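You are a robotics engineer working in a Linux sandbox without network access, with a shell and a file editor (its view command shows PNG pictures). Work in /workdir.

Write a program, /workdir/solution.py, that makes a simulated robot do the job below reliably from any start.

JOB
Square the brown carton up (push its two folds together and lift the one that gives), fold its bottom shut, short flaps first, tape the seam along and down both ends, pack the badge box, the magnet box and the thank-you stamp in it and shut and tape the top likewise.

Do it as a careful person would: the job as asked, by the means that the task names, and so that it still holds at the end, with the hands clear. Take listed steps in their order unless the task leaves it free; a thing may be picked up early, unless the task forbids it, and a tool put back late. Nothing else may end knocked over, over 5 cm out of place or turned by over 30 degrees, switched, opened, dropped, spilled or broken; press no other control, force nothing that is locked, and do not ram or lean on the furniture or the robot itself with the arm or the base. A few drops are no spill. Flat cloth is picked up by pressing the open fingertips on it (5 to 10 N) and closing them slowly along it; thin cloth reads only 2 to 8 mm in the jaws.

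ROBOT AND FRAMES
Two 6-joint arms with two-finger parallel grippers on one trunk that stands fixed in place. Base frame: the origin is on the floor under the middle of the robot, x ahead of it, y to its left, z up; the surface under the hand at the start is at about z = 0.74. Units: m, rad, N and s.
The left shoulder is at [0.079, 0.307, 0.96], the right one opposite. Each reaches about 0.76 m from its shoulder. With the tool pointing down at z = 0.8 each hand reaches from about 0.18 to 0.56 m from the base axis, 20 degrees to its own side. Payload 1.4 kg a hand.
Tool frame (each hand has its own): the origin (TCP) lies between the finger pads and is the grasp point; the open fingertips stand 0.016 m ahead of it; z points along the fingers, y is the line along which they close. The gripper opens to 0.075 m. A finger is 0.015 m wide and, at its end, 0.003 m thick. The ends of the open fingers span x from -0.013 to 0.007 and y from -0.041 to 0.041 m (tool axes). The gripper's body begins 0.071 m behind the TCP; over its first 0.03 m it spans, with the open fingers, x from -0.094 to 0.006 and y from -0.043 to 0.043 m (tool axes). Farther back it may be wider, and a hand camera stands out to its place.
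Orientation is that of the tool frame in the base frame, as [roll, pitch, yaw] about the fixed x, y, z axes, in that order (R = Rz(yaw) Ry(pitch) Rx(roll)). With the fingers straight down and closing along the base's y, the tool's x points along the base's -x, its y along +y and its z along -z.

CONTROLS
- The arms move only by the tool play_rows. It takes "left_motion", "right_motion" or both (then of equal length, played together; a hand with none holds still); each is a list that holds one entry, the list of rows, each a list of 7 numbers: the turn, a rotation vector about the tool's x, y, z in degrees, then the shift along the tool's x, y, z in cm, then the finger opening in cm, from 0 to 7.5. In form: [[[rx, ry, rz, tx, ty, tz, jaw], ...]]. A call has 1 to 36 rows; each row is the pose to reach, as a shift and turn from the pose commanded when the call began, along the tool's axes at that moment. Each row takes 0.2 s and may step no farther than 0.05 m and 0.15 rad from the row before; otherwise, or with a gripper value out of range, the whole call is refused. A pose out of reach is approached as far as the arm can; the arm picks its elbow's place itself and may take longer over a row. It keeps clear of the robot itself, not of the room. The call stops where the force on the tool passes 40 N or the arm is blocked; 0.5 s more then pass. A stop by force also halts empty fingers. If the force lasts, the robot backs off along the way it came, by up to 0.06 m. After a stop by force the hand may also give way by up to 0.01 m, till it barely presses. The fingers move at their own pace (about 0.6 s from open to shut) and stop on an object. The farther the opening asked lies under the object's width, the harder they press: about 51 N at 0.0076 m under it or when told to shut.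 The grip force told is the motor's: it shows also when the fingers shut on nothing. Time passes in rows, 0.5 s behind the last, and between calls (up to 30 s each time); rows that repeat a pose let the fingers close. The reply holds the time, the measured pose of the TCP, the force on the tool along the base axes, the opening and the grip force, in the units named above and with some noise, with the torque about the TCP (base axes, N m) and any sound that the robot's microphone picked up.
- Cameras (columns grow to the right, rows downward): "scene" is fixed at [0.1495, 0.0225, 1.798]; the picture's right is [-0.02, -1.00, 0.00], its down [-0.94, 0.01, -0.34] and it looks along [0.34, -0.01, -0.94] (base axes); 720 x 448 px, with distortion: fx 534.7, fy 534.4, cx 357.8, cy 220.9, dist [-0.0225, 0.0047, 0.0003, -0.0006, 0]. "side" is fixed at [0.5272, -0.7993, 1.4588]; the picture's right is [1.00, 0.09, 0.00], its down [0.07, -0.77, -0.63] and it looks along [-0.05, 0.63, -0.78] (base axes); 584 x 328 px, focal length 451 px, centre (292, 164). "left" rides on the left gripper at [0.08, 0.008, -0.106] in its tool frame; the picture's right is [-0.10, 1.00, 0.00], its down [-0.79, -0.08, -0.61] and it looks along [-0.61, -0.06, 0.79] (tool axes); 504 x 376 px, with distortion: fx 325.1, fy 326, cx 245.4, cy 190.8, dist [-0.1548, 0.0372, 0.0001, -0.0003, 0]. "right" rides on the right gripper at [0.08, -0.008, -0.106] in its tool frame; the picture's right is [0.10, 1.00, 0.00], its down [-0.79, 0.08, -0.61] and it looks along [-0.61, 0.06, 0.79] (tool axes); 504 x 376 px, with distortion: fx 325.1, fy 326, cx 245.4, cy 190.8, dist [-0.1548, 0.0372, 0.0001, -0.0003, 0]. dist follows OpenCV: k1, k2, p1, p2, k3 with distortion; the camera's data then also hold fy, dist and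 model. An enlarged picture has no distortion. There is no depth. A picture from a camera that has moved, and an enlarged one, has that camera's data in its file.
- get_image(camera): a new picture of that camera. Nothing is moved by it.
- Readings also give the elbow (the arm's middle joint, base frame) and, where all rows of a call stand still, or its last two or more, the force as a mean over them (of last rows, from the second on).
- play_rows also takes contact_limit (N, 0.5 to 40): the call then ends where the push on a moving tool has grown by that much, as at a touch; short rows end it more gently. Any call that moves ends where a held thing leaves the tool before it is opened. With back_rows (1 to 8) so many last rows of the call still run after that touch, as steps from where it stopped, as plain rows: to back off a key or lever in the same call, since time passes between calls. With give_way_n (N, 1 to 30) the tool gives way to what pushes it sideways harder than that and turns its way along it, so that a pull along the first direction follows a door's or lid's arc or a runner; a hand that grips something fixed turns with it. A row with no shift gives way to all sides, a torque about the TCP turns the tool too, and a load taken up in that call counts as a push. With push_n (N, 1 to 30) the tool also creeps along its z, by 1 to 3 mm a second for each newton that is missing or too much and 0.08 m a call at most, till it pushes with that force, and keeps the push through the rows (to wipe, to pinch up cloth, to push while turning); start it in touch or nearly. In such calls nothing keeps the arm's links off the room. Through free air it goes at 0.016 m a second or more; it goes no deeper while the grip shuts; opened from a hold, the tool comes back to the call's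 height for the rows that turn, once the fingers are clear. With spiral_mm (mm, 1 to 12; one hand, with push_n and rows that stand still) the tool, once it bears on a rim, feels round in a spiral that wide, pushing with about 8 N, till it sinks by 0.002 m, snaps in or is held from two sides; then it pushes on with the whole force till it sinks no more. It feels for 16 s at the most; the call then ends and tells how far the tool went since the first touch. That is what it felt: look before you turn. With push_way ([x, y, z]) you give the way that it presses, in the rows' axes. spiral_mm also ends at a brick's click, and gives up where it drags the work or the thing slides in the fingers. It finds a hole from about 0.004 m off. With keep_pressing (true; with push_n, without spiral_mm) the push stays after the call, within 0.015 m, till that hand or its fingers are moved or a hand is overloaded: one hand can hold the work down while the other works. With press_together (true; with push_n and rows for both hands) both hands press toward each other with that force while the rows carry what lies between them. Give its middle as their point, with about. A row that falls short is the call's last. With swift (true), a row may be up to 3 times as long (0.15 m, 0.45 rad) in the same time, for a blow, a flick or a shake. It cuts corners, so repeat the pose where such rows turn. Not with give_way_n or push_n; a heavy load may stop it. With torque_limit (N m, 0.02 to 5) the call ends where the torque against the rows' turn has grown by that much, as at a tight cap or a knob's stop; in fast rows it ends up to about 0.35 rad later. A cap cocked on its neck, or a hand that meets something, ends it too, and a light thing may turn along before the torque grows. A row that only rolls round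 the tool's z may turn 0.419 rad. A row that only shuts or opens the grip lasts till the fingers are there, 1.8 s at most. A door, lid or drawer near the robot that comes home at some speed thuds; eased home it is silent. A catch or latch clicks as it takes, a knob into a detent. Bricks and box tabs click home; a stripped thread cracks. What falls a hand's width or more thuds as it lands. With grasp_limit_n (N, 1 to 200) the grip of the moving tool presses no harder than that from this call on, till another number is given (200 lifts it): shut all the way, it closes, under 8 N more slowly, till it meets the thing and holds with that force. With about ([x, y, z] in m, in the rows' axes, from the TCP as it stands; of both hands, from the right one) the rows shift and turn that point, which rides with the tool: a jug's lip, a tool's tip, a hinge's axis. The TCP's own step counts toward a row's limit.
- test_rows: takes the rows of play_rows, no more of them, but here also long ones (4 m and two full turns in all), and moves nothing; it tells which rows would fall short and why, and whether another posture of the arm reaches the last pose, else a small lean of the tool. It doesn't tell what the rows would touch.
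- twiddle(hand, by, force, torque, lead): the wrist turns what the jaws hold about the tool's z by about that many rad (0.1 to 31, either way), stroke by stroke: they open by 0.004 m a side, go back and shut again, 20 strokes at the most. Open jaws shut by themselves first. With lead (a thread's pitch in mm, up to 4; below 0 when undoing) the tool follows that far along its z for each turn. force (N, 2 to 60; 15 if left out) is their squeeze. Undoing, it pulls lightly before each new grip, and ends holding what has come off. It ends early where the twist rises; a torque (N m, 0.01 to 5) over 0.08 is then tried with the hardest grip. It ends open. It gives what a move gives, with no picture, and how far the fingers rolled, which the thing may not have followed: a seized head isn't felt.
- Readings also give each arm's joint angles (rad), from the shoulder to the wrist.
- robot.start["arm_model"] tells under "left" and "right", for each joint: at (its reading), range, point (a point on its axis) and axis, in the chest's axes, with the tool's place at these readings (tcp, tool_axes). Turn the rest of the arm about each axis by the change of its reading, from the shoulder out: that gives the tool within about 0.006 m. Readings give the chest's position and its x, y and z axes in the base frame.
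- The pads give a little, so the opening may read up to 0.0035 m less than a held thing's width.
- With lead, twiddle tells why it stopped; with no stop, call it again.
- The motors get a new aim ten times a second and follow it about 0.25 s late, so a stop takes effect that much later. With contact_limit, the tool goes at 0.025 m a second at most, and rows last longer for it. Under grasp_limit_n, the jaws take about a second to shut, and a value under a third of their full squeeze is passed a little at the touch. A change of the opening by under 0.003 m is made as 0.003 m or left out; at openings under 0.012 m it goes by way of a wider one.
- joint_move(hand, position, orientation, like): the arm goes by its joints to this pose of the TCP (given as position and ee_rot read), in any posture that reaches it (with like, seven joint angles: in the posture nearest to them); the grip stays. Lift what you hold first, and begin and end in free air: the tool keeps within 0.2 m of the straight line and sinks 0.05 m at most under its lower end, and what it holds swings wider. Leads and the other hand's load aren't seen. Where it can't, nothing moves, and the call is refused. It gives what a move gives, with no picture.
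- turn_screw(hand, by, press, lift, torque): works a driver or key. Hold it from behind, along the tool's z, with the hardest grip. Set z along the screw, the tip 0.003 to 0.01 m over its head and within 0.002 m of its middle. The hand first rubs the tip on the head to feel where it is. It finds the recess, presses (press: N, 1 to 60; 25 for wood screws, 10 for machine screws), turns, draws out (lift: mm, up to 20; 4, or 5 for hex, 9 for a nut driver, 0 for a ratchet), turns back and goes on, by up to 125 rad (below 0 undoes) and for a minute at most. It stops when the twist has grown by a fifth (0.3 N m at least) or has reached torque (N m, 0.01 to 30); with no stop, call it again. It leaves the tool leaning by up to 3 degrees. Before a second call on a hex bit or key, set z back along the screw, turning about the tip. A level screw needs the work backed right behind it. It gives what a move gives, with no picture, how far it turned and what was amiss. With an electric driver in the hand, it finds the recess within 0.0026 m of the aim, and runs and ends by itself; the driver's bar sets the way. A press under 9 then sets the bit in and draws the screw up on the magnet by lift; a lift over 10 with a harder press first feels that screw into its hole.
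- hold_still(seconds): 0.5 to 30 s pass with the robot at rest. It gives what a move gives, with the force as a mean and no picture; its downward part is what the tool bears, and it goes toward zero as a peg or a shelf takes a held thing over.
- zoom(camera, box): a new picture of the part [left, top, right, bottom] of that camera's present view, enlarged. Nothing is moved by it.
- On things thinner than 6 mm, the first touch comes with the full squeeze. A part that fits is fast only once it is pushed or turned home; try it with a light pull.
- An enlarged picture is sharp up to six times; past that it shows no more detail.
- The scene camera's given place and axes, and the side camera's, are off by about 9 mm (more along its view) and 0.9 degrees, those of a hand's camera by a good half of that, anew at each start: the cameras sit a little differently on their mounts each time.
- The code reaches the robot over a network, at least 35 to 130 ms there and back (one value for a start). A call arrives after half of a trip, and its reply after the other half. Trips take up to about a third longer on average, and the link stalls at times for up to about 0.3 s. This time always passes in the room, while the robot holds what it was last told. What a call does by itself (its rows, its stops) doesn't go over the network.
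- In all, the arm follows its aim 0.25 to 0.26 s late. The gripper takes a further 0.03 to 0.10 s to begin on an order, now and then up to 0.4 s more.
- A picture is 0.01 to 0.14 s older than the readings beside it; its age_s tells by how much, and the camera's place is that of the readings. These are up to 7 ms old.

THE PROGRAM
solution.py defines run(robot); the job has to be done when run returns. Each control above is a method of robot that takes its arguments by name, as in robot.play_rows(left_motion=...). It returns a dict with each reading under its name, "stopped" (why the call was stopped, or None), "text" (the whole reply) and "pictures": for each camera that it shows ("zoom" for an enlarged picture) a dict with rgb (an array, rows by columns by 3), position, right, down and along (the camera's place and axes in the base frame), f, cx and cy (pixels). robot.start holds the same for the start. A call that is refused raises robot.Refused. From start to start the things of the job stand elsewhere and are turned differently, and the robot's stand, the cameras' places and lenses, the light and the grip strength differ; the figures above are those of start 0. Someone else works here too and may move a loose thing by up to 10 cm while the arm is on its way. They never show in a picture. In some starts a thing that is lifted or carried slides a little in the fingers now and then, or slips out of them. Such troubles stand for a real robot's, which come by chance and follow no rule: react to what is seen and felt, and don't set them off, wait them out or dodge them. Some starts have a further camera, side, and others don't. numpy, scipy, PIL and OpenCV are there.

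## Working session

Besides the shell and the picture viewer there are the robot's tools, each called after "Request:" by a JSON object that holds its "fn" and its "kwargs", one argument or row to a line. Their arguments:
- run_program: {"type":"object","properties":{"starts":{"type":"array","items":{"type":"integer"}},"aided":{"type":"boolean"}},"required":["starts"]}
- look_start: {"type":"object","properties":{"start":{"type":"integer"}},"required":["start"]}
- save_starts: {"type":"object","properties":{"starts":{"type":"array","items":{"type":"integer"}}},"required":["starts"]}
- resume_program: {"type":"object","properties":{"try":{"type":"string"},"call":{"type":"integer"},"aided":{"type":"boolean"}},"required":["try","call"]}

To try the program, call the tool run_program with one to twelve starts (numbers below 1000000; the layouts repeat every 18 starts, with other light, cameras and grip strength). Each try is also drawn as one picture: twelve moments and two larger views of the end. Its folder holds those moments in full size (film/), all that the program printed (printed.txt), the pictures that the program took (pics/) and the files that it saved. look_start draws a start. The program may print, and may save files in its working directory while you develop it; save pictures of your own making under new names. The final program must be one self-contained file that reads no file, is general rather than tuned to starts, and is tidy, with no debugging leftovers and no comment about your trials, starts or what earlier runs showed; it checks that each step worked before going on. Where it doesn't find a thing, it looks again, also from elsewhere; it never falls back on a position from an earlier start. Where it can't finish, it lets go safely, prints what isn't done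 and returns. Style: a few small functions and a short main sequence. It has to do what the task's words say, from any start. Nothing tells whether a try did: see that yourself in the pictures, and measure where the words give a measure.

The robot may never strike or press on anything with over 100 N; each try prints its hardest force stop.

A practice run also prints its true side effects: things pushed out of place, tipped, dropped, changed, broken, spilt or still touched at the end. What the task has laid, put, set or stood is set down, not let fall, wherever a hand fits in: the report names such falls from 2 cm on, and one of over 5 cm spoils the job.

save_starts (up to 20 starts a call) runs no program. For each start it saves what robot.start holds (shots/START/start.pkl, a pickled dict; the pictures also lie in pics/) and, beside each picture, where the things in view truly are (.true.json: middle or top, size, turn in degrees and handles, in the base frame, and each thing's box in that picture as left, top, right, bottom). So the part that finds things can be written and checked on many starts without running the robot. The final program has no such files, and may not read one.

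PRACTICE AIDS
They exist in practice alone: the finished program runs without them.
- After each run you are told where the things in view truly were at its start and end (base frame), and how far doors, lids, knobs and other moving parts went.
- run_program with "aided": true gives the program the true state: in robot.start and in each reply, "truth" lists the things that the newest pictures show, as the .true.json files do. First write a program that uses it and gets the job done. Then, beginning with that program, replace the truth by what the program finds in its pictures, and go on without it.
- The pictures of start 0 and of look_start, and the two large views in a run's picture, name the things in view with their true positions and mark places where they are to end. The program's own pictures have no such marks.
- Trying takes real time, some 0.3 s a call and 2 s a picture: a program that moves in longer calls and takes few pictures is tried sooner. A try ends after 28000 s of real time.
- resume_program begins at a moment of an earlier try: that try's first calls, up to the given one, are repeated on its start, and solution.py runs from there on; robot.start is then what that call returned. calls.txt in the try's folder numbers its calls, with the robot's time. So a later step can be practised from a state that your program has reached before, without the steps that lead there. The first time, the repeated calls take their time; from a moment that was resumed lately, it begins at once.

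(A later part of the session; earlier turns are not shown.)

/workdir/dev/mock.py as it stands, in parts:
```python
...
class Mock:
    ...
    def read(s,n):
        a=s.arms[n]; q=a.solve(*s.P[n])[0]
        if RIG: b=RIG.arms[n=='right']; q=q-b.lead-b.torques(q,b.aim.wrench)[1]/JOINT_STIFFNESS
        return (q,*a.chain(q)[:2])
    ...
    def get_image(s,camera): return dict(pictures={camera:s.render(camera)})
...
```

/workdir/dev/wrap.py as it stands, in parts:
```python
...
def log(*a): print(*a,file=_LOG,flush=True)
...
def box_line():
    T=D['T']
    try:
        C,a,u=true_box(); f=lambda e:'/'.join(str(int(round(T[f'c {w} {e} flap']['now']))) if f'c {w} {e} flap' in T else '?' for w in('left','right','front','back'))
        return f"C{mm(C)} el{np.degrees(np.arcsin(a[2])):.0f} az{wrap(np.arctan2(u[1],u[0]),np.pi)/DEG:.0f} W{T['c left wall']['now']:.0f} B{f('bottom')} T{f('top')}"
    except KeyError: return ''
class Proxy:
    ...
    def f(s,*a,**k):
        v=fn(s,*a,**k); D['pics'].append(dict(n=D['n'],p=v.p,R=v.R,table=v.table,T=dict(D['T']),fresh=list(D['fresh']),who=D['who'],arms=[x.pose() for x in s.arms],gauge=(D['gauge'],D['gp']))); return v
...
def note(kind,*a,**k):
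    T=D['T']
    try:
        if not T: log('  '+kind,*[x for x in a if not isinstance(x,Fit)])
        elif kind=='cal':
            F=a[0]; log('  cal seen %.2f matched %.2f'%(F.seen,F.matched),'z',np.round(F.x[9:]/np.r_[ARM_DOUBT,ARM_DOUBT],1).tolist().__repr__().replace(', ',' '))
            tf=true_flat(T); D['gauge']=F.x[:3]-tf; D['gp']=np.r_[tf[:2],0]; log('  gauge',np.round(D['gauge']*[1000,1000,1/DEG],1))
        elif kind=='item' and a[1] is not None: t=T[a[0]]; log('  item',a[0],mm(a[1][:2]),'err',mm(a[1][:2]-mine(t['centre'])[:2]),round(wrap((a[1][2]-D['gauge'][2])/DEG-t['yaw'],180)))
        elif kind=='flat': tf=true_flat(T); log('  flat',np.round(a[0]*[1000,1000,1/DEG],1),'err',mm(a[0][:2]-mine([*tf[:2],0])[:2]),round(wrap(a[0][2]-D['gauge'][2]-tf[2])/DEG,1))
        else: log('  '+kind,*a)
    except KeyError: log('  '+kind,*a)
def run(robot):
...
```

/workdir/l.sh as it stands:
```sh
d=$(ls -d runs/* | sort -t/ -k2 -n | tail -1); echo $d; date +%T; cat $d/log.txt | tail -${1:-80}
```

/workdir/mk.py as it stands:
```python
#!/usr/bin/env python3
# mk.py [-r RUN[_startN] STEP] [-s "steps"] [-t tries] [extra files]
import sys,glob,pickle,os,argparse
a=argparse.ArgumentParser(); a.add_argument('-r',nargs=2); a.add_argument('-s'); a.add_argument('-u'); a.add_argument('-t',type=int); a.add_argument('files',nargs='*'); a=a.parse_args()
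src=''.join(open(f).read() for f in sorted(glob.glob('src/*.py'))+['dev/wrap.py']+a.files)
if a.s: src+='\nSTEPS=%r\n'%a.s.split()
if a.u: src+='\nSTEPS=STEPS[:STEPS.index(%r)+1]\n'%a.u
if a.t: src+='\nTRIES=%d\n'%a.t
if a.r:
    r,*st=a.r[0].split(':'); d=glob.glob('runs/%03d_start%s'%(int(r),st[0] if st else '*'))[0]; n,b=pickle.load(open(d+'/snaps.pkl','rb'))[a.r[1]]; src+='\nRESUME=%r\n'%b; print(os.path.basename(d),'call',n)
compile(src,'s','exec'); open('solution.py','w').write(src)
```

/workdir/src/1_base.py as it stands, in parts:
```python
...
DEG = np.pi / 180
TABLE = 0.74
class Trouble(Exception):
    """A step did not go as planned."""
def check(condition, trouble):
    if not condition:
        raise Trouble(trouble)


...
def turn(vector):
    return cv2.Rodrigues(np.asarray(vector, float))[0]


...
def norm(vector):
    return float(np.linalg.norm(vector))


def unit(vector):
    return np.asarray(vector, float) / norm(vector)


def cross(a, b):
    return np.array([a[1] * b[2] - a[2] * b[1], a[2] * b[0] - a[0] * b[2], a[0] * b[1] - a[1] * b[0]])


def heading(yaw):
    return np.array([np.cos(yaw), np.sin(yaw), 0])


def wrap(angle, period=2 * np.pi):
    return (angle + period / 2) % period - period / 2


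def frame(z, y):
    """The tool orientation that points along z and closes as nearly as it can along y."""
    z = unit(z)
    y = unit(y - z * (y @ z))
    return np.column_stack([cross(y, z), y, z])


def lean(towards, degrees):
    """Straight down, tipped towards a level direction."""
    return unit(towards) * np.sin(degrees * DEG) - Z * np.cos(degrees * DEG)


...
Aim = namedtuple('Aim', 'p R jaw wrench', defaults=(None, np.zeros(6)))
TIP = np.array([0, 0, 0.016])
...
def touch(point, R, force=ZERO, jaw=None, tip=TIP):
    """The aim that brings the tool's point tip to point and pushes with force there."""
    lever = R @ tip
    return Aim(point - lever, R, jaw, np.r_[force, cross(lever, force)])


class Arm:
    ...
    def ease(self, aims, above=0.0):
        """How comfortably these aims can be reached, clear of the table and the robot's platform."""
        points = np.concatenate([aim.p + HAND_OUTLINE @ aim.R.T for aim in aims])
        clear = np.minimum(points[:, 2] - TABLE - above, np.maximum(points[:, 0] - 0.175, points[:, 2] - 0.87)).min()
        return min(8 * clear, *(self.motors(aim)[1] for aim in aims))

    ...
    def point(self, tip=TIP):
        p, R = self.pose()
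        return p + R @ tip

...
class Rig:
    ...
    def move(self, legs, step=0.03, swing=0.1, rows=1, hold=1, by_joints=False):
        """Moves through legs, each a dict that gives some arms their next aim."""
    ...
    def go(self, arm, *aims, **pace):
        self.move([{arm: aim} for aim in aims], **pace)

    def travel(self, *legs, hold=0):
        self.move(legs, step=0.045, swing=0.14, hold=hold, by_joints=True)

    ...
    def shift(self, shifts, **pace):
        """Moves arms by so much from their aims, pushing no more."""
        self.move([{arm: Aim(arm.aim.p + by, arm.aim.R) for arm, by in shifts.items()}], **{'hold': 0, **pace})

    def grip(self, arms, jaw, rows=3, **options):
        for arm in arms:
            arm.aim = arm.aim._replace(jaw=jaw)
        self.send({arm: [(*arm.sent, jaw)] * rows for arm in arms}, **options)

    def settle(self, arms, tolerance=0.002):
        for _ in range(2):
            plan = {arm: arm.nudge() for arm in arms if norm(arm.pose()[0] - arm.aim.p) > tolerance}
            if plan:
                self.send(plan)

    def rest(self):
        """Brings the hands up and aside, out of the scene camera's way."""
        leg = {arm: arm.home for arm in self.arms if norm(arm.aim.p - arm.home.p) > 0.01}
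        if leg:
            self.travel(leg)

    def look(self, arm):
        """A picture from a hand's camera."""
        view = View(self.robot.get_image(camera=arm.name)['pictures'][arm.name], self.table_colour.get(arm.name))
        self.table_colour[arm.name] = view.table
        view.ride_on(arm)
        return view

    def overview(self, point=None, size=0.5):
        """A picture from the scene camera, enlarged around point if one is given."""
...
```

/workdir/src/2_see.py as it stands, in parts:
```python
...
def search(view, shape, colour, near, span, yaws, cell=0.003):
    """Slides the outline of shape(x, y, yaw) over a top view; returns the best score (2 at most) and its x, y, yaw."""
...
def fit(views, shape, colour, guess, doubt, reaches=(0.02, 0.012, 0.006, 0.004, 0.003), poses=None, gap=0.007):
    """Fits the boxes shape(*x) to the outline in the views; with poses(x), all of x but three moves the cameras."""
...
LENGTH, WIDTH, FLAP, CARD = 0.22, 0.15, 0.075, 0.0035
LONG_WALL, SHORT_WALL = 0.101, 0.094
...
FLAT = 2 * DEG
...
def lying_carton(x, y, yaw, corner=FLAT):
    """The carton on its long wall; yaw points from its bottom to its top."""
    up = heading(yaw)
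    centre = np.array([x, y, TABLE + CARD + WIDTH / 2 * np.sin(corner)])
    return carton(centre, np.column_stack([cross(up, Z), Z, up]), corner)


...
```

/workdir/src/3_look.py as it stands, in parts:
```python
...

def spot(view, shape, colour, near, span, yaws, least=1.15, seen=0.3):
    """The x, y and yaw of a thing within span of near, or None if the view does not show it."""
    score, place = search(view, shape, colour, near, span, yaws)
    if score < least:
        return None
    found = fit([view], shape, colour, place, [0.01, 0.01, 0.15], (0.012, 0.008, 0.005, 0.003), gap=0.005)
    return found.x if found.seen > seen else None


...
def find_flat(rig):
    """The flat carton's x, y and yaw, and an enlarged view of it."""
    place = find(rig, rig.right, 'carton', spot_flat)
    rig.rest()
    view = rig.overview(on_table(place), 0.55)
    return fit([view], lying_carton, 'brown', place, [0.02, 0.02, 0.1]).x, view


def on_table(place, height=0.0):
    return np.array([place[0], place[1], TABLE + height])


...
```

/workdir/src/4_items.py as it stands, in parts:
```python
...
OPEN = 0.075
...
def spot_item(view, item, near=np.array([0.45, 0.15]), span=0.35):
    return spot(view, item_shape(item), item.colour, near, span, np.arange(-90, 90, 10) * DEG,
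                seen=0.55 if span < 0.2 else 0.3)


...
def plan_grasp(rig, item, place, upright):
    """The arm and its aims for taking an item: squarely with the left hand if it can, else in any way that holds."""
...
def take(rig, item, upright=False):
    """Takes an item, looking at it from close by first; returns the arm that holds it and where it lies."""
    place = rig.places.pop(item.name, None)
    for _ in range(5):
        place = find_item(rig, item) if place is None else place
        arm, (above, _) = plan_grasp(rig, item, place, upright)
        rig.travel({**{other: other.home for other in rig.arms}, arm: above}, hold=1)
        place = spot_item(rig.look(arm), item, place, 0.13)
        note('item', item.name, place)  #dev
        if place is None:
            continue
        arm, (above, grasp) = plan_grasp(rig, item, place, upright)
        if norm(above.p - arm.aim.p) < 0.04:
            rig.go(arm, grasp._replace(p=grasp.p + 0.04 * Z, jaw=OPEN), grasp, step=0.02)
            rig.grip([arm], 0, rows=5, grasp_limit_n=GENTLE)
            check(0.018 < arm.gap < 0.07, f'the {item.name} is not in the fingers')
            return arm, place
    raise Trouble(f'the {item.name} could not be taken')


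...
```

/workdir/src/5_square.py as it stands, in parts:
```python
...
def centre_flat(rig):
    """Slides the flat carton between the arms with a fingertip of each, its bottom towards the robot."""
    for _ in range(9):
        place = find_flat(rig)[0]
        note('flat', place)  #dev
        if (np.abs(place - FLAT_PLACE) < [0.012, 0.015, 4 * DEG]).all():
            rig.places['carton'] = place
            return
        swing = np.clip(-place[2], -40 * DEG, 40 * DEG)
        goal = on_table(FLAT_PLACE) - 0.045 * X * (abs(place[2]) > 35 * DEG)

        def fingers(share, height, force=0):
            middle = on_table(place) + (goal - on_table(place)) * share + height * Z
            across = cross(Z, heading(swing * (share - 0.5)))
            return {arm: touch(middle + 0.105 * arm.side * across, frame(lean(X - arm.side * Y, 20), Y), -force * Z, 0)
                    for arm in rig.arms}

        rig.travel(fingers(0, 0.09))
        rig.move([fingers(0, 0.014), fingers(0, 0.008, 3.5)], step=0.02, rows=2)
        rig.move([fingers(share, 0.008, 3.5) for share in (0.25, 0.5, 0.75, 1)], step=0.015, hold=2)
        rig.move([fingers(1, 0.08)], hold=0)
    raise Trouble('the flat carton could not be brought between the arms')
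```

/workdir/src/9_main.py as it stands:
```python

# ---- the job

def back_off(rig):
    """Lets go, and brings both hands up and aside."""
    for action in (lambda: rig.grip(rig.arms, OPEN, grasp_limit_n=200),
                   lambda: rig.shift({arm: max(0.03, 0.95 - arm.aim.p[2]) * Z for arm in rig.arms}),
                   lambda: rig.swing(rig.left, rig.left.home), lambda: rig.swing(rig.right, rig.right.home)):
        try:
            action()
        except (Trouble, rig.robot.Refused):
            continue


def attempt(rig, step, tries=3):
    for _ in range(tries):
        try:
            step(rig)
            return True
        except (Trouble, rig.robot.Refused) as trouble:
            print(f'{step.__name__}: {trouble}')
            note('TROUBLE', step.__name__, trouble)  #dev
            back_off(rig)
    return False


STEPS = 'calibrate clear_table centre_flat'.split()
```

```bash
cd /workdir; python3 - <<'E'
import re
s=open('src/3_look.py').read()
s=s.replace("yaws, least=1.15, seen=0.3):","yaws, least=1.15):").replace("found.seen > seen else","found.seen > 0.3 else")
open('src/3_look.py','w').write(s)
s=open('src/4_items.py').read()
s=s.replace("""np.arange(-90, 90, 10) * DEG,
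                seen=0.55 if span < 0.2 else 0.3)""","np.arange(-90, 90, 10) * DEG)")
a=s.index("        arm, (above, _) = plan_grasp"); b=s.index("            rig.go(arm, grasp._replace")
s=s[:a]+"""        arm, (above, grasp) = plan_grasp(rig, item, place, upright)
        rig.travel({**{other: other.home for other in rig.arms}, arm: above}, hold=1)
        expected, place = place, spot_item(rig.look(arm), item, place, 0.13)
        note('item', item.name, place)  #dev
        if place is not None and norm((place - expected)[:2]) < 0.02 and abs(wrap(place[2] - expected[2], np.pi)) < 0.12:
            grasp = grasp._replace(p=grasp.p + on_table(place) - on_table(expected))
"""+s[b:]
open('src/4_items.py','w').write(s)
s=open('src/5_square.py').read()
s=s.replace("[0.012, 0.015, 4 * DEG]","[0.018, 0.025, 5 * DEG]")
s=s.replace("""            return {arm: touch(middle + 0.105 * arm.side * across, frame(lean(X - arm.side * Y, 20), Y), -force * Z, 0)
                    for arm in rig.arms}""","""            push = force * (0.4 * (share > 0) * unit(goal - on_table(place)) - Z)
            return {arm: touch(middle + 0.105 * arm.side * across, frame(lean(X - arm.side * Y, 20), Y), push, 0)
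                    for arm in rig.arms}""")
open('src/5_square.py','w').write(s)
E
cat > /tmp/t.py <<'E'
def W(rig):
    rig.overview(); T=D['T']; return T['c left wall']['now'], T['c right wall']['pivot'][2], T['c back wall']['pivot'][2]
def test(rig):
    for ll,lr,hr in ((45,40,0.0087),(45,-4,0.004),(35,40,0.0087),(45,40,0.006),(45,40,0.011),(45,4,0.004)):
        place=find_flat(rig)[0]; c=on_table(place); u=cross(Z,heading(place[2]))
        RL,RR=frame(lean(-u,ll),u),frame(lean(u,lr),u)
        def at(gap,zl,zr,F=0,dl=0,dr=0):
            l=c+(0.186+gap)*u+zl*Z; r=c-(0.186+gap)*u+zr*Z; d=unit(l-r)
            return {rig.left:touch(l,RL,-F*d-dl*Z,0,TIP-0.0025*Y),rig.right:touch(r,RR,F*d-dr*Z,0,TIP+0.0025*Y)}
        z0=0.005*np.sin(ll*DEG); z1=0.005*max(0,np.sin(lr*DEG))
        rig.travel(at(0.015,0.08,0.08)); rig.move([at(0.015,0.012,0.012),at(0.015,z0,z1,0,3,3)],step=0.02,rows=2,hold=2)
        ol=rig.left.point(TIP-0.0025*Y)[2]-TABLE-z0; orr=rig.right.point(TIP+0.0025*Y)[2]-TABLE-z1
        log('cfg',ll,lr,hr,'table at',round(ol*1000,1),round(orr*1000,1))
        z0+=ol; hr+=orr
        rig.move([at(0.012,z0,hr,0,2),at(0.002,z0,hr,0,2)],step=0.005); rig.settle([rig.right],0.001)
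        rig.move([at(0,z0,hr,6,2)],rows=3); log('   r tip',round((rig.right.point(TIP+0.0025*Y)[2]-TABLE-orr)*1000,1),'l tip',round((rig.left.point(TIP-0.0025*Y)[2]-TABLE-ol)*1000,1))
        out=[]
        for F in (8,12,16,21):
            rig.move([at(0,z0,hr+0.014,F,2,-0.7)],rows=3,hold=2); w=W(rig); out.append((F,w))
            if w[0]>4.5: break
        log('   RES',out)
        rig.move([at(0,z0,hr,5,1),at(0.003,z0,hr),at(0.015,0.02,0.02),at(0.02,0.08,0.08)],rows=2); log('   after',W(rig))
E
./mk.py -r 55:5 end -s test -t 1 /tmp/t.py
```

```text
055_start5 call 126
```

Request:
{"fn": "resume_program", "kwargs": {
  "try": "055_start5",
  "call": 126,
  "aided": true
}}

```text
start 5: the program ran to its end; ended at 311 s after 96 calls; force stops 0; side effects: none; picture: runs/056_start5/film.png
truly, at the start (base frame, m): badge box middle [0.568, 0.063, 0.755], turned -179.0 degrees; brown carton inside top [0.39, -0.209, 0.818], turned -117.0 degrees; magnet box middle [0.428, 0.013, 0.757], turned 23.0 degrees; thank-you stamp middle [0.595, -0.097, 0.752], turned -149.0 degrees; brown carton back wall middle [0.362, -0.363, 0.751], turned to 178.0 degrees (shut 90.0, open 0.0); brown carton back bottom flap middle [0.283, -0.323, 0.751], turned to 0.0 degrees (shut 90.0, open 0.0); brown carton right wall middle [0.346, -0.395, 0.744], turned to 2.0 degrees (shut 90.0, open 0.0); brown carton right bottom flap middle [0.27, -0.356, 0.744], turned to -0.0 degrees (shut 90.0, open 0.0); brown carton back top flap middle [0.441, -0.403, 0.751], turned to 0.0 degrees (shut 90.0, open 0.0); brown carton right top flap middle [0.421, -0.433, 0.744], turned to -0.0 degrees (shut 90.0, open 0.0); brown carton front bottom flap middle [0.35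, -0.189, 0.742], turned to 0.0 degrees (shut 90.0, open 0.0); brown carton left wall middle [0.446, -0.198, 0.748], turned to 2.0 degrees (shut 90.0, open 0.0); brown carton left bottom flap middle [0.37, -0.16, 0.748], turned to 0.0 degrees (shut 90.0, open 0.0); brown carton front top flap middle [0.509, -0.27, 0.742], turned to 0.0 degrees (shut 90.0, open 0.0); brown carton left top flap middle [0.521, -0.237, 0.748], turned to 0.0 degrees (shut 90.0, open 0.0); teal tape gun middle [0.556, -0.662, 0.769], turned 19.0 degrees
truly, at the end (base frame, m): brown carton middle [0.397, -0.009, 0.742], turned -91.0 degrees; badge box middle [0.388, 0.323, 0.755], turned 180.0 degrees; brown carton inside top [0.352, -0.008, 0.818], turned -91.0 degrees; magnet box middle [0.283, 0.323, 0.757], turned 12.0 degrees; thank-you stamp middle [0.487, 0.32, 0.752], turned -179.0 degrees; brown carton left wall middle [0.398, 0.026, 0.748], turned to 2.0 degrees (shut 90.0, open 0.0); brown carton right wall middle [0.394, -0.194, 0.744], turned to 2.0 degrees (shut 90.0, open 0.0); brown carton left bottom flap middle [0.313, 0.028, 0.748], turned to 0.3 degrees (shut 90.0, open 0.0); brown carton left top flap middle [0.483, 0.025, 0.748], turned to 0.0 degrees (shut 90.0, open 0.0); brown carton right bottom flap middle [0.309, -0.192, 0.744], turned to 0.0 degrees (shut 90.0, open 0.0); brown carton back wall middle [0.395, -0.159, 0.751], turned to 178.0 degrees (shut 90.0, open 0.0); brown carton right top flap middle [0.479, -0.195, 0.744], turned to 0.0 degrees (shut 90.0, open 0.0); brown carton front bottom flap middle [0.308, -0.007, 0.742], turned to 0.0 degrees (shut 90.0, open 0.0); brown carton back bottom flap middle [0.306, -0.157, 0.751], turned to 0.0 degrees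 (shut 90.0, open 0.0); brown carton front top flap middle [0.486, -0.01, 0.742], turned to 0.0 degrees (shut 90.0, open 0.0); brown carton back top flap middle [0.483, -0.16, 0.751], turned to 0.0 degrees (shut 90.0, open 0.0)
truly, parts that move: brown carton back wall turns from 90 (shut) to 0 (open) degrees: 178 at the start, 172.1 to 178 on the way, 178 at the end; brown carton back bottom flap turns from 90 (shut) to 0 (open) degrees: 0 at the start, 0 to 0 on the way, 0 at the end; brown carton right wall turns from 90 (shut) to 0 (open) degrees: 2 at the start, 2 to 7.9 on the way, 2 at the end; brown carton right bottom flap turns from 90 (shut) to 0 (open) degrees: -0 at the start, -0 to -0 on the way, 0 at the end; brown carton back top flap turns from 90 (shut) to 0 (open) degrees: 0 at the start, 0 to 0 on the way, 0 at the end; brown carton right top flap turns from 90 (shut) to 0 (open) degrees: -0 at the start, -0 to -0 on the way, 0 at the end; brown carton front bottom flap turns from 90 (shut) to 0 (open) degrees: 0 at the start, 0 to 0 on the way, 0 at the end; brown carton left wall turns from 90 (shut) to 0 (open) degrees: 2 at the start, 2 to 7.9 on the way, 2 at the end
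```

```bash
cd /workdir; ./l.sh 400 | grep -v "^#" | cut -c1-220
```

```text
runs/056_start5
02:16:50
== test #126 184s C[397 -77 746] el0 az-89 W2 B0/0/0/0 T0/0/0/0
cfg 45 40 0.0087 table at 0.3 -2.9
   r tip 11.6 l tip 3.1
   RES [(8, (2.0, 0.752, 0.764)), (12, (7.9, 0.743, 0.764))]
   after (2.0, 0.743, 0.749)
cfg 45 -4 0.004 table at 0.3 -2.4
   r tip 4.9 l tip 3.0
   RES [(8, (2.0, 0.749, 0.759)), (12, (2.0, 0.75, 0.76)), (16, (6.5, 0.743, 0.761))]
   after (2.0, 0.743, 0.749)
cfg 35 40 0.0087 table at -0.1 -3.3
   r tip 12.8 l tip 2.6
   RES [(8, (2.0, 0.752, 0.763)), (12, (5.8, 0.747, 0.765))]
   after (2.0, 0.743, 0.749)
cfg 45 40 0.006 table at 0.3 -3.0
   r tip 8.8 l tip 3.2
   RES [(8, (2.8, 0.749, 0.76)), (12, (6.4, 0.743, 0.76))]
   after (2.0, 0.743, 0.749)
cfg 45 40 0.011 table at 0.3 -3.6
   r tip 13.4 l tip 4.5
   RES [(8, (2.0, 0.743, 0.744)), (12, (2.0, 0.743, 0.749)), (16, (2.0, 0.743, 0.749)), (21, (2.0, 0.743, 0.749))]
   after (2.0, 0.743, 0.749)
cfg 45 4 0.004 table at 0.5 -2.4
   r tip 4.8 l tip 3.1
   RES [(8, (2.0, 0.751, 0.761)), (12, (2.0, 0.751, 0.762)), (16, (7.4, 0.743, 0.763))]
   after (2.0, 0.743, 0.749)
== end #222 310s C[391 -83 746] el0 az89 W2 B0/0/0/0 T0/0/0/0
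```

```bash
cd /workdir; cat >> src/5_square.py <<'E'


def find_lying(rig, corner):
    """The x, y and yaw of the carton on its side, and the angle of its corners."""
    x, y, yaw = rig.places['carton'][:3]
    rig.rest()
    view = rig.overview(np.array([x, y, TABLE + 0.06]), 0.62)
    fits = []
    for angle in {corner, *np.radians([2, 35, 65, 90, 110])}:
        place = search(view, lambda *place: lying_carton(*place, angle), 'brown', np.array([x, y]), 0.14,
                       yaw + np.arange(-30, 31, 5) * DEG)[1]
        fits.append(fit([view], lying_carton, 'brown', np.r_[place, angle], [0.02, 0.02, 0.1, 0.2]))
    best = max(fits, key=lambda found: found.seen)
    note('lying', best.x, best.seen, sorted(round(f.seen, 2) for f in fits))  #dev
    check(best.seen > 0.4, 'the carton does not lie as it should')
    rig.places['carton'] = best.x[:3]
    return best.x


def bend_corners(rig, place, most):
    """Pushes the two folds together, lifts the right one and bends the corners to the angle most."""
    *_, yaw, corner = place
    up, left = heading(yaw), cross(Z, heading(yaw))
    pivot = on_table(place, CARD) + (WIDTH / 2 * np.cos(corner) - LENGTH / 2) * left

    def fingers(angle, force, gap=0.0, above=0.0):
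        wall_angle = min(angle, 106 * DEG)
        wall, floor = turn(-wall_angle * up) @ -left, turn((angle - wall_angle) * up) @ left
        upright = np.clip(angle - 0.35, 0, 1)
        tips = (pivot + (LENGTH + 0.001 + 0.004 * upright + gap) * floor + 0.006 * upright * wall + above * Z,
                pivot + (WIDTH + 0.001 - 0.013 * upright) * wall - (0.004 * upright + gap) * left + (above - 0.004) * Z)
        push = force * unit(tips[1] - tips[0])
        return {rig.left: touch(tips[0], frame(lean(-left, 45) + 0.3 * upright * up, left),
                                push - 2 * (force > 5) * Z, 0, TIP - 0.0025 * Y),
                rig.right: touch(tips[1], frame(lean(left, 4 + 4 * upright) + 0.15 * upright * up, left),
                                 -push, 0, TIP + 0.0025 * Y)}

    rig.travel(fingers(corner, 0, 0.03, 0.1))
    rig.move([fingers(corner, 0, 0.02, 0.015), fingers(corner, 0, 0.012), fingers(corner, 0, 0.002)], step=0.012, rows=2)
    if corner < 15 * DEG:
        rig.move([fingers(corner, 8), fingers(8 * DEG, 12), fingers(9 * DEG, 18)], rows=3, hold=2)
        span = norm(rig.left.point() - rig.right.point())
        rig.move([fingers(16 * DEG, 18), fingers(30 * DEG, 14)], step=0.008)
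        note('span', span - norm(rig.left.point() - rig.right.point()))  #dev
        if span - norm(rig.left.point() - rig.right.point()) < 0.005:
            rig.move([fingers(corner, 8), fingers(corner, 0, 0.01)], step=0.01)
            raise Trouble('the folds did not give')
    path = [angle for angle in np.radians(np.arange(38, 170, 8)) if corner + 0.05 < angle < most - 0.03] + [most]
    rig.move([fingers(angle, np.interp(angle / DEG, [35, 50, 70, 105], [9, 6, 4, 2])) for angle in path], step=0.012, hold=3)
    note('most', rig.overview() and box_line())  #dev
    rig.move([fingers(angle, 1.5) for angle in np.linspace(most, 106 * DEG, 6)]
             + [fingers(95 * DEG, 0), fingers(80 * DEG, 0, 0.015)], step=0.012, hold=0)
    rig.shift({arm: 0.04 * arm.side * left + 0.04 * Z for arm in rig.arms})


def square(rig):
    """Opens the carton, and bends its corners so far past square that they spring back to it."""
    most, place = 142 * DEG, find_lying(rig, FLAT)
    for _ in range(5):
        if place[3] > 85 * DEG:
            return
        bend_corners(rig, place, most)
        place = find_lying(rig, 80 * DEG)
        most = min(most + np.clip(90 * DEG - place[3], 0, 20 * DEG), 162 * DEG)
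    check(place[3] > 75 * DEG, 'the carton does not stay square')
E
python3 - <<'E'
s=open('/workdir/dev/wrap.py').read()
s=s.replace("        else: log('  '+kind,*a)\n    except","        elif kind=='lying': log('  lying',np.round(a[0]*[1000,1000,1/DEG,1/DEG],1),round(a[1],2),a[2],'true',box_line())\n        else: log('  '+kind,*a)\n    except")
open('/workdir/dev/wrap.py','w').write(s)
E
sed -i "s/centre_flat'.split/centre_flat square'.split/" src/9_main.py
cat > /tmp/a.py <<'E'
exec(open('dev/off2.py').read())
up=X; left=Y
for a in (2,45,90,106): print(a, turn(-a*DEG*up)@-left, turn(a*DEG*up)@left)
E
python3 /tmp/a.py; ./mk.py -r 55:5 end -s square -t 1
```

```text
2 [ 0.    -0.999  0.035] [0.    0.999 0.035]
45 [ 0.    -0.707  0.707] [0.    0.707 0.707]
90 [ 0. -0.  1.] [0. 0. 1.]
106 [0.    0.276 0.961] [ 0.    -0.276  0.961]
055_start5 call 126
```

Request:
{"fn": "resume_program", "kwargs": {
  "try": "055_start5",
  "call": 126,
  "aided": true
}}

```text
start 5: the program ran to its end; ended at 205 s after 10 calls; force stops 0; side effects: none; picture: runs/057_start5/film.png
truly, at the start (base frame, m): badge box middle [0.568, 0.063, 0.755], turned -179.0 degrees; brown carton inside top [0.39, -0.209, 0.818], turned -117.0 degrees; magnet box middle [0.428, 0.013, 0.757], turned 23.0 degrees; thank-you stamp middle [0.595, -0.097, 0.752], turned -149.0 degrees; brown carton back wall middle [0.362, -0.363, 0.751], turned to 178.0 degrees (shut 90.0, open 0.0); brown carton back bottom flap middle [0.283, -0.323, 0.751], turned to 0.0 degrees (shut 90.0, open 0.0); brown carton right wall middle [0.346, -0.395, 0.744], turned to 2.0 degrees (shut 90.0, open 0.0); brown carton right bottom flap middle [0.27, -0.356, 0.744], turned to -0.0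 degrees (shut 90.0, open 0.0); brown carton back top flap middle [0.441, -0.403, 0.751], turned to 0.0 degrees (shut 90.0, open 0.0); brown carton right top flap middle [0.421, -0.433, 0.744], turned to -0.0 degrees (shut 90.0, open 0.0); brown carton front bottom flap middle [0.35, -0.189, 0.742], turned to 0.0 degrees (shut 90.0, open 0.0); brown carton left wall middle [0.446, -0.198, 0.748], turned to 2.0 degrees (shut 90.0, open 0.0); brown carton left bottom flap middle [0.37, -0.16, 0.748], turned to 0.0 degrees (shut 90.0, open 0.0); brown carton front top flap middle [0.509, -0.27, 0.742], turned to 0.0 degrees (shut 90.0, open 0.0); brown carton left top flap middle [0.521, -0.237, 0.748], turned to 0.0 degrees (shut 90.0, open 0.0); teal tape gun middle [0.556, -0.662, 0.769], turned 19.0 degrees
truly, at the end (base frame, m): brown carton middle [0.399, -0.018, 0.742], turned -88.0 degrees; badge box middle [0.388, 0.323, 0.755], turned 180.0 degrees; brown carton inside top [0.354, -0.019, 0.818], turned -88.0 degrees; magnet box middle [0.283, 0.323, 0.757], turned 12.0 degrees; thank-you stamp middle [0.487, 0.32, 0.752], turned -179.0 degrees; brown carton right bottom flap middle [0.319, -0.205, 0.744], turned to 0.0 degrees (shut 90.0, open 0.0); brown carton back bottom flap middle [0.314, -0.17, 0.751], turned to 0.0 degrees (shut 90.0, open 0.0); brown carton right wall middle [0.404, -0.203, 0.744], turned to 2.0 degrees (shut 90.0, open 0.0); brown carton back wall middle [0.403, -0.168, 0.751], turned to 178.0 degrees (shut 90.0, open 0.0); brown carton right top flap middle [0.489, -0.2, 0.744], turned to 0.0 degrees (shut 90.0, open 0.0); brown carton back top flap middle [0.492, -0.165, 0.751], turned to 0.0 degrees (shut 90.0, open 0.0)
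truly, parts that move: brown carton back wall turns from 90 (shut) to 0 (open) degrees: 178 at the start, 178 to 178 on the way, 178 at the end; brown carton back bottom flap turns from 90 (shut) to 0 (open) degrees: 0 at the start, 0 to 0 on the way, 0 at the end; brown carton right wall turns from 90 (shut) to 0 (open) degrees: 2 at the start, 2 to 2 on the way, 2 at the end; brown carton right bottom flap turns from 90 (shut) to 0 (open) degrees: -0 at the start, -0 to -0 on the way, 0 at the end; brown carton back top flap turns from 90 (shut) to 0 (open) degrees: 0 at the start, 0 to 0 on the way, 0 at the end; brown carton right top flap turns from 90 (shut) to 0 (open) degrees: -0 at the start, -0 to -0 on the way, 0 at the end; brown carton front bottom flap turns from 90 (shut) to 0 (open) degrees: 0 at the start, 0 to 0 on the way, 0 at the end; brown carton left wall turns from 90 (shut) to 0 (open) degrees: 2 at the start, 2 to 2 on the way, 2 at the end
square: the folds did not give
```

```bash
cd /workdir; ./l.sh 400 | cut -c1-200
```

```text
runs/057_start5
02:20:23
== square #126 184s C[397 -77 746] el0 az-89 W2 B0/0/0/0 T0/0/0/0
#127 pic scene find_lying
  lying [396.8 -76.9   0.7   4. ] 1.0 [0.28, 0.32, 0.35, 0.57, 1.0] true C[397 -77 746] el0 az-89 W2 B0/0/0/0 T0/0/0/0
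#128 187s bend_corners |l[389 143 835] e[-5 2 -6]2d F[0 -1 1] g0 |r[396 -297 846] e[-4 -2 -4]1d F[-2 0 -1] g0 C[397 -77 746] el0 az-89 W2 B0/0/0/0 T0/0/0/0
#129 191s bend_corners |l[387 122 742] e[-7 9 0]3d F[-1 6 6] g0 |r[396 -269 749] e[-3 -1 -1]0d F[-1 0 1] g0 C[397 -77 746] el0 az-89 W2 B0/0/0/0 T0/0/0/0
#130 193s bend_corners |l[375 65 768] e[-18 -44 24]12d F[-2 0 1] g0 |r[391 -179 774] e[-8 79 10]18d F[1 0 -2] g0 C[397 -94 746] el0 az-88 W2 B0/0/0/0 T0/0/0/0
#131 196s bend_corners |l[383 68 769] e[-10 -41 25]11d F[2 0 -1] g0 |r[393 -175 818] e[-5 65 4]16d F[1 -1 -2] g0 C[397 -94 746] el0 az-88 W2 B0/0/0/0 T0/0/0/0
  span -0.0027119209788611653
#132 199s bend_corners |l[396 120 743] e[2 -1 1]0d F[-2 -1 1] g0 |r[398 -274 749] e[-1 1 -1]1d F[0 1 1] g0 C[397 -95 746] el0 az-88 W2 B0/0/0/0 T0/0/0/0
  TROUBLE square the folds did not give
#133 200s back_off |l[397 101 771] e[3 -18 27]8d F[-1 -2 8] g74 |r[397 -277 749] e[-2 -2 -1]0d F[-1 0 1] g75 C[397 -92 746] el0 az-88 W2 B0/0/0/0 T0/0/0/0
#134 203s back_off |l[398 120 939] e[4 0 0]1d F[0 -1 -2] g75 |r[404 -277 932] e[4 -1 -3]1d F[0 0 0] g75 C[397 -92 746] el0 az-88 W2 B0/0/0/0 T0/0/0/0
#135 204s back_off |l[299 374 1056] e[-103 242 120]52d F[0 -1 0] g75 |r[399 -277 933] e[0 -2 -1]0d F[2 0 -1] g75 C[397 -92 746] el0 az-88 W2 B0/0/0/0 T0/0/0/0
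#136 205s back_off |r[282 -380 1050] e[-123 -104 115]25d F[1 1 1] g75 C[397 -92 746] el0 az-88 W2 B0/0/0/0 T0/0/0/0
== FAILED square
```

```bash
cd /workdir; python3 - <<'E'
s=open('src/5_square.py').read()
a=s.index("    def fingers(angle, force"); b=s.index("        span = norm(")
s=s[:a]+'''    def fingers(angle, force, gap=0.0, above=0.0, down=(0, 0)):
        wall_angle = min(angle, 106 * DEG)
        wall, floor = turn(-wall_angle * up) @ -left, turn((angle - wall_angle) * up) @ left
        upright = np.clip(angle - 0.35, 0, 1)
        tips = (pivot + (LENGTH + 0.001 + 0.004 * upright + gap) * floor + 0.006 * upright * wall + above * Z,
                pivot + (WIDTH + 0.001 - 0.013 * upright) * wall - (0.004 * upright + gap) * left + (above - 0.009) * Z)
        push = force * unit(tips[1] - tips[0])
        return {rig.left: touch(tips[0], frame(lean(-left, 45) + 0.3 * upright * up, left),
                                push - down[0] * Z, 0, TIP - 0.0025 * Y),
                rig.right: touch(tips[1], frame(lean(left, 4 + 4 * upright) + 0.15 * upright * up, left),
                                 -push - down[1] * Z, 0, TIP + 0.0025 * Y)}

    rig.travel(fingers(corner, 0, 0.03, 0.1))
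    rig.move([fingers(corner, 0, 0.015, 0.015)], step=0.02)
    rig.move([fingers(corner, 0, 0.012, 0.003), fingers(corner, 0, 0.002)], step=0.005)
    if corner < 15 * DEG:
        rig.move([fingers(FLAT, 2, down=(2, 2)), fingers(FLAT, 7, down=(2, 1))], rows=3, hold=2)
        rig.move([fingers(8 * DEG, 10, down=(2, -0.7)), fingers(9 * DEG, 18, down=(2, -0.7))], rows=3, hold=2)
'''+s[b:]
s=s.replace("rig.move([fingers(16 * DEG, 18), fingers(30 * DEG, 14)], step=0.008)","rig.move([fingers(16 * DEG, 18, down=(2, 0)), fingers(30 * DEG, 14, down=(1, 0))], step=0.008)")
open('src/5_square.py','w').write(s)
s=open('src/9_main.py').read()
s=s.replace("rig.grip(rig.arms, OPEN, grasp_limit_n=200),","rig.grip([arm for arm in rig.arms if arm.gap > 0.001] or [rig.left], OPEN, grasp_limit_n=200),") if 0 else s
open('src/9_main.py','w').write(s)
E
./mk.py -r 55:5 end -s square -t 1
```

```text
055_start5 call 126
```

Request:
{"fn": "resume_program", "kwargs": {
  "try": "055_start5",
  "call": 126,
  "aided": true
}}

```text
start 5: the program ran to its end; ended at 239 s after 22 calls; force stops 0; side effects: none; picture: runs/058_start5/film.png
truly, at the start (base frame, m): badge box middle [0.568, 0.063, 0.755], turned -179.0 degrees; brown carton inside top [0.39, -0.209, 0.818], turned -117.0 degrees; magnet box middle [0.428, 0.013, 0.757], turned 23.0 degrees; thank-you stamp middle [0.595, -0.097, 0.752], turned -149.0 degrees; brown carton back wall middle [0.362, -0.363, 0.751], turned to 178.0 degrees (shut 90.0, open 0.0); brown carton back bottom flap middle [0.283, -0.323, 0.751], turned to 0.0 degrees (shut 90.0, open 0.0); brown carton right wall middle [0.346, -0.395, 0.744], turned to 2.0 degrees (shut 90.0, open 0.0); brown carton right bottom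 flap middle [0.27, -0.356, 0.744], turned to -0.0 degrees (shut 90.0, open 0.0); brown carton back top flap middle [0.441, -0.403, 0.751], turned to 0.0 degrees (shut 90.0, open 0.0); brown carton right top flap middle [0.421, -0.433, 0.744], turned to -0.0 degrees (shut 90.0, open 0.0); brown carton front bottom flap middle [0.35, -0.189, 0.742], turned to 0.0 degrees (shut 90.0, open 0.0); brown carton left wall middle [0.446, -0.198, 0.748], turned to 2.0 degrees (shut 90.0, open 0.0); brown carton left bottom flap middle [0.37, -0.16, 0.748], turned to 0.0 degrees (shut 90.0, open 0.0); brown carton front top flap middle [0.509, -0.27, 0.742], turned to 0.0 degrees (shut 90.0, open 0.0); brown carton left top flap middle [0.521, -0.237, 0.748], turned to 0.0 degrees (shut 90.0, open 0.0); teal tape gun middle [0.556, -0.662, 0.769], turned 19.0 degrees
truly, at the end (base frame, m): brown carton middle [0.404, -0.01, 0.742], turned -90.0 degrees; badge box middle [0.388, 0.323, 0.755], turned 180.0 degrees; brown carton inside top [0.36, -0.01, 0.818], turned -90.0 degrees; magnet box middle [0.283, 0.323, 0.757], turned 12.0 degrees; thank-you stamp middle [0.487, 0.32, 0.752], turned -179.0 degrees; brown carton right bottom flap middle [0.319, -0.122, 0.818], turned to -0.0 degrees (shut 90.0, open 0.0); brown carton left bottom flap middle [0.32, 0.102, 0.819], turned to 0.3 degrees (shut 90.0, open 0.0); brown carton right wall middle [0.404, -0.122, 0.819], turned to 89.5 degrees (shut 90.0, open 0.0); brown carton left wall middle [0.405, 0.101, 0.819], turned to 89.5 degrees (shut 90.0, open 0.0); brown carton back bottom flap middle [0.315, -0.011, 0.895], turned to 0.0 degrees (shut 90.0, open 0.0); brown carton right top flap middle [0.489, -0.123, 0.818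], turned to 0.0 degrees (shut 90.0, open 0.0); brown carton left top flap middle [0.49, 0.101, 0.819], turned to -0.0 degrees (shut 90.0, open 0.0); brown carton back wall middle [0.404, -0.011, 0.895], turned to 90.5 degrees (shut 90.0, open 0.0)
truly, parts that move: brown carton back wall turns from 90 (shut) to 0 (open) degrees: 178 at the start, 45 to 178 on the way, 90.5 at the end; brown carton back bottom flap turns from 90 (shut) to 0 (open) degrees: 0 at the start, 0 to 0 on the way, 0 at the end; brown carton right wall turns from 90 (shut) to 0 (open) degrees: 2 at the start, 2 to 135 on the way, 89.5 at the end; brown carton right bottom flap turns from 90 (shut) to 0 (open) degrees: -0 at the start, -0 to -0 on the way, -0 at the end; brown carton back top flap turns from 90 (shut) to 0 (open) degrees: 0 at the start, 0 to 0 on the way, 0 at the end; brown carton right top flap turns from 90 (shut) to 0 (open) degrees: -0 at the start, -0 to -0 on the way, 0 at the end; brown carton front bottom flap turns from 90 (shut) to 0 (open) degrees: 0 at the start, 0 to 0.1 on the way, 0.1 at the end; brown carton left wall turns from 90 (shut) to 0 (open) degrees: 2 at the start, 2 to 135 on the way, 89.5 at the end
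```

```bash
cd /workdir; ./l.sh 400 | cut -c1-200
```

```text
runs/058_start5
02:22:35
== square #126 184s C[397 -77 746] el0 az-89 W2 B0/0/0/0 T0/0/0/0
#127 pic scene find_lying
  lying [396.8 -76.9   0.7   4. ] 1.0 [0.28, 0.32, 0.35, 0.58, 1.0] true C[397 -77 746] el0 az-89 W2 B0/0/0/0 T0/0/0/0
#128 187s bend_corners |l[388 143 835] e[-6 2 -7]2d F[0 -1 1] g0 |r[395 -296 841] e[-4 -1 -4]1d F[-2 0 -1] g0 C[397 -77 746] el0 az-89 W2 B0/0/0/0 T0/0/0/0
#129 189s bend_corners |l[390 126 754] e[-4 1 -3]1d F[0 1 1] g0 |r[398 -282 760] e[-2 -1 0]0d F[1 0 1] g0 C[397 -77 746] el0 az-89 W2 B0/0/0/0 T0/0/0/0
#130 191s bend_corners |l[389 120 742] e[-6 7 0]2d F[-1 4 6] g0 |r[398 -267 745] e[-1 0 0]0d F[0 0 0] g0 C[397 -77 746] el0 az-89 W2 B0/0/0/0 T0/0/0/0
#131 194s bend_corners |l[388 110 741] e[-6 -1 -1]1d F[-2 8 6] g0 |r[397 -263 738] e[-3 3 -2]1d F[0 -8 4] g0 C[397 -76 746] el0 az-89 W2 B0/0/0/0 T0/0/0/0
#132 196s bend_corners |l[389 111 739] e[-6 0 -2]1d F[-1 18 2] g0 |r[396 -260 757] e[-2 3 -1]2d F[0 -18 0] g0 C[398 -75 755] el0 az-90 W9 B0/0/0/0 T0/0/0/0
#133 198s bend_corners |l[393 110 741] e[-2 0 -1]1d F[3 15 -2] g0 |r[396 -243 811] e[-3 1 2]1d F[0 -15 3] g0 C[398 -66 782] el0 az-90 W31 B0/0/0/0 T0/0/0/0
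  span 0.011271682307604558
#134 206s bend_corners |l[393 80 870] e[-2 6 -10]2d F[0 3 -2] g0 |r[396 -85 866] e[-1 -4 -1]1d F[-2 -4 0] g0 C[403 -1 882] el0 az89 W135 B0/0/0/0 T0/0/0/0
#135 pic scene bend_corners
  most C[403 -1 882] el0 az89 W135 B0/0/0/0 T0/0/0/0
#136 212s bend_corners |l[392 127 746] e[-3 -2 -2]1d F[1 -2 -1] g0 |r[397 -159 866] e[0 -1 -4]1d F[2 1 0] g0 C[402 -13 818] el0 az90 W82 B0/0/0/0 T0/0/0/0
#137 213s bend_corners |l[400 169 789] e[6 1 1]2d F[-1 0 -1] g0 |r[403 -197 911] e[5 0 1]1d F[0 0 0] g0 C[402 -13 818] el0 az90 W82 B0/0/0/0 T0/0/0/0
#138 216s rest C[402 -13 818] el0 az90 W82 B0/0/0/0 T0/0/0/0
#139 pic scene find_lying
  lying [401.8 -15.3  -0.1  82.3] 0.97 [0.18, 0.32, 0.54, 0.72, 0.97, 0.97] true C[402 -13 818] el0 az90 W82 B0/0/0/0 T0/0/0/0
#140 219s bend_corners |l[393 146 839] e[-10 5 -8]3d F[1 0 1] g0 |r[400 -172 967] e[-1 -1 -4]1d F[-4 0 -1] g0 C[402 -13 818] el0 az90 W82 B0/0/0/0 T0/0/0/0
#141 221s bend_corners |l[400 127 761] e[-2 2 -2]1d F[0 1 1] g0 |r[400 -158 885] e[-1 -3 -1]1d F[0 -2 1] g0 C[402 -13 818] el0 az90 W82 B0/0/0/0 T0/0/0/0
#142 223s bend_corners |l[401 113 747] e[-2 1 -1]1d F[0 1 1] g0 |r[403 -143 871] e[1 -1 0]0d F[-3 -2 0] g0 C[402 -13 818] el0 az90 W82 B0/0/0/0 T0/0/0/0
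#143 229s bend_corners |l[403 68 886] e[1 16 -16]4d F[0 6 -4] g0 |r[398 -98 866] e[-3 -14 0]4d F[-1 -6 1] g0 C[402 -15 884] el0 az88 W135 B0/0/0/0 T0/0/0/0
#144 pic scene bend_corners
  most C[402 -15 885] el0 az88 W135 B0/0/0/0 T0/0/0/0
#145 234s bend_corners |l[399 126 746] e[-3 0 -2]1d F[1 0 -1] g0 |r[399 -160 866] e[-2 1 -4]1d F[4 0 0] g0 C[400 -9 818] el0 az89 W90 B0/0/0/0 T0/0/0/0
#146 235s bend_corners |l[412 167 791] e[9 1 3]2d F[0 -1 -1] g0 |r[404 -200 909] e[3 0 -1]1d F[0 0 0] g0 C[400 -9 818] el0 az89 W90 B0/0/0/0 T0/0/0/0
#147 239s rest C[400 -9 818] el0 az89 W90 B0/0/0/0 T0/0/0/0
#148 pic scene find_lying
  lying [399.6 -11.   -0.4  88.8] 0.84 [0.1, 0.3, 0.63, 0.82, 0.84, 0.84] true C[400 -9 818] el0 az89 W90 B0/0/0/0 T0/0/0/0
== end #148 239s C[400 -9 818] el0 az89 W90 B0/0/0/0 T0/0/0/0
```

```bash
cd /workdir; python3 - <<'E'
s=open('src/5_square.py').read()
a=s.index("def square(rig)")
s=s[:a]+'''def square(rig):
    """Opens the carton, and bends its corners past square until they spring back to just that."""
    place = find_lying(rig, FLAT)
    for _ in range(4):
        if place[3] < 85 * DEG:
            bend_corners(rig, place)
            place = find_lying(rig, 85 * DEG)
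    check(place[3] > 75 * DEG, 'the carton does not stay square')


WORK_PLACE = np.array([0.355, -0.06, 16 * DEG])


def stand(rig):
    """Tips the carton onto its top flaps by a bottom flap, and turns it lengthwise."""
    arm, place = rig.right, find_lying(rig, 90 * DEG)
    held = np.array([-LONG_WALL / 2 - 0.06, 0.01, WIDTH / 2 + 0.002])
    foot = np.array([LONG_WALL / 2 + FLAP, 0.01, -WIDTH / 2 - CARD])
    yaws = place[2], WORK_PLACE[2] - 90 * DEG
    start = on_table(place) + turn(yaws[0] * Z) @ held
    end = on_table(WORK_PLACE) + turn(yaws[1] * Z) @ turn(90 * DEG * Y) @ held

    def tipped(share):
        R = turn(np.interp(share ** 1.5, (0, 1), yaws) * Z) @ turn((28 + 62 * share) * DEG * Y)
        return Aim(on_table(start + (end - start) * [share ** 2, share, 0], 0.002 + (R @ (held - foot))[2]),
                   R @ frame(heading(22 * DEG), -Z))

    pinch = Aim(on_table(start, 0.168) + 0.005 * heading(yaws[0]), tipped(0).R, 0.06)
    before = pinch.p - 0.055 * pinch.R[:, 2] * [1, 1, 0]
    note('ease', [round(arm.ease([a]), 2) for a in (pinch._replace(p=before), pinch, *map(tipped, np.linspace(0, 1, 7)))])  #dev
    rig.travel({arm: pinch._replace(p=before + 0.12 * Z)})
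    rig.go(arm, pinch._replace(p=before), pinch, step=0.02)
    rig.grip([arm], 0)
    check(arm.gap > 0.001, 'the flap is not in the fingers')
    rig.go(arm, *map(tipped, np.linspace(0, 1, 13)[1:]), step=0.015, swing=0.07)
    note('stood', rig.overview() and box_line())  #dev
    rig.grip([arm], 0.03)
    rig.shift({arm: -0.05 * arm.aim.R[:, 2]})
'''
s=s.replace("def bend_corners(rig, place, most):","def bend_corners(rig, place):").replace("bends the corners to the angle most.","bends the corners as far as they go.")
s=s.replace("""    path = [angle for angle in np.radians(np.arange(38, 170, 8)) if corner + 0.05 < angle < most - 0.03] + [most]
    rig.move([fingers(angle, np.interp(angle / DEG, [35, 50, 70, 105], [9, 6, 4, 2])) for angle in path], step=0.012, hold=3)
    note('most', rig.overview() and box_line())  #dev
    rig.move([fingers(angle, 1.5) for angle in np.linspace(most, 106 * DEG, 6)]
""","""    rig.move([fingers(angle * DEG, np.interp(angle, [35, 50, 70, 105], [9, 6, 4, 2]))
              for angle in range(42, 147, 8) if angle * DEG > corner + 0.05], step=0.012, hold=5)
    rig.move([fingers(angle * DEG, 1.5) for angle in range(138, 105, -8)]
""")
open('src/5_square.py','w').write(s)
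E
sed -i "s/ square'.split/ square stand'.split/" src/9_main.py
cat > /tmp/t.py <<'E'
def peek(rig):
    rig.rest(); rig.overview(np.array([0.37,-0.05,0.85]),0.55); 
    try: rig.robot.get_image(camera='side')
    except Exception: pass
E
./mk.py -r 55:14 end -s "square stand peek" -t 1 /tmp/t.py
```

```text
055_start14 call 119
```

Request:
{"fn": "resume_program", "kwargs": {
  "try": "055_start14",
  "call": 119,
  "aided": true
}}

```text
refused: call: 1 to 118 in that try
```

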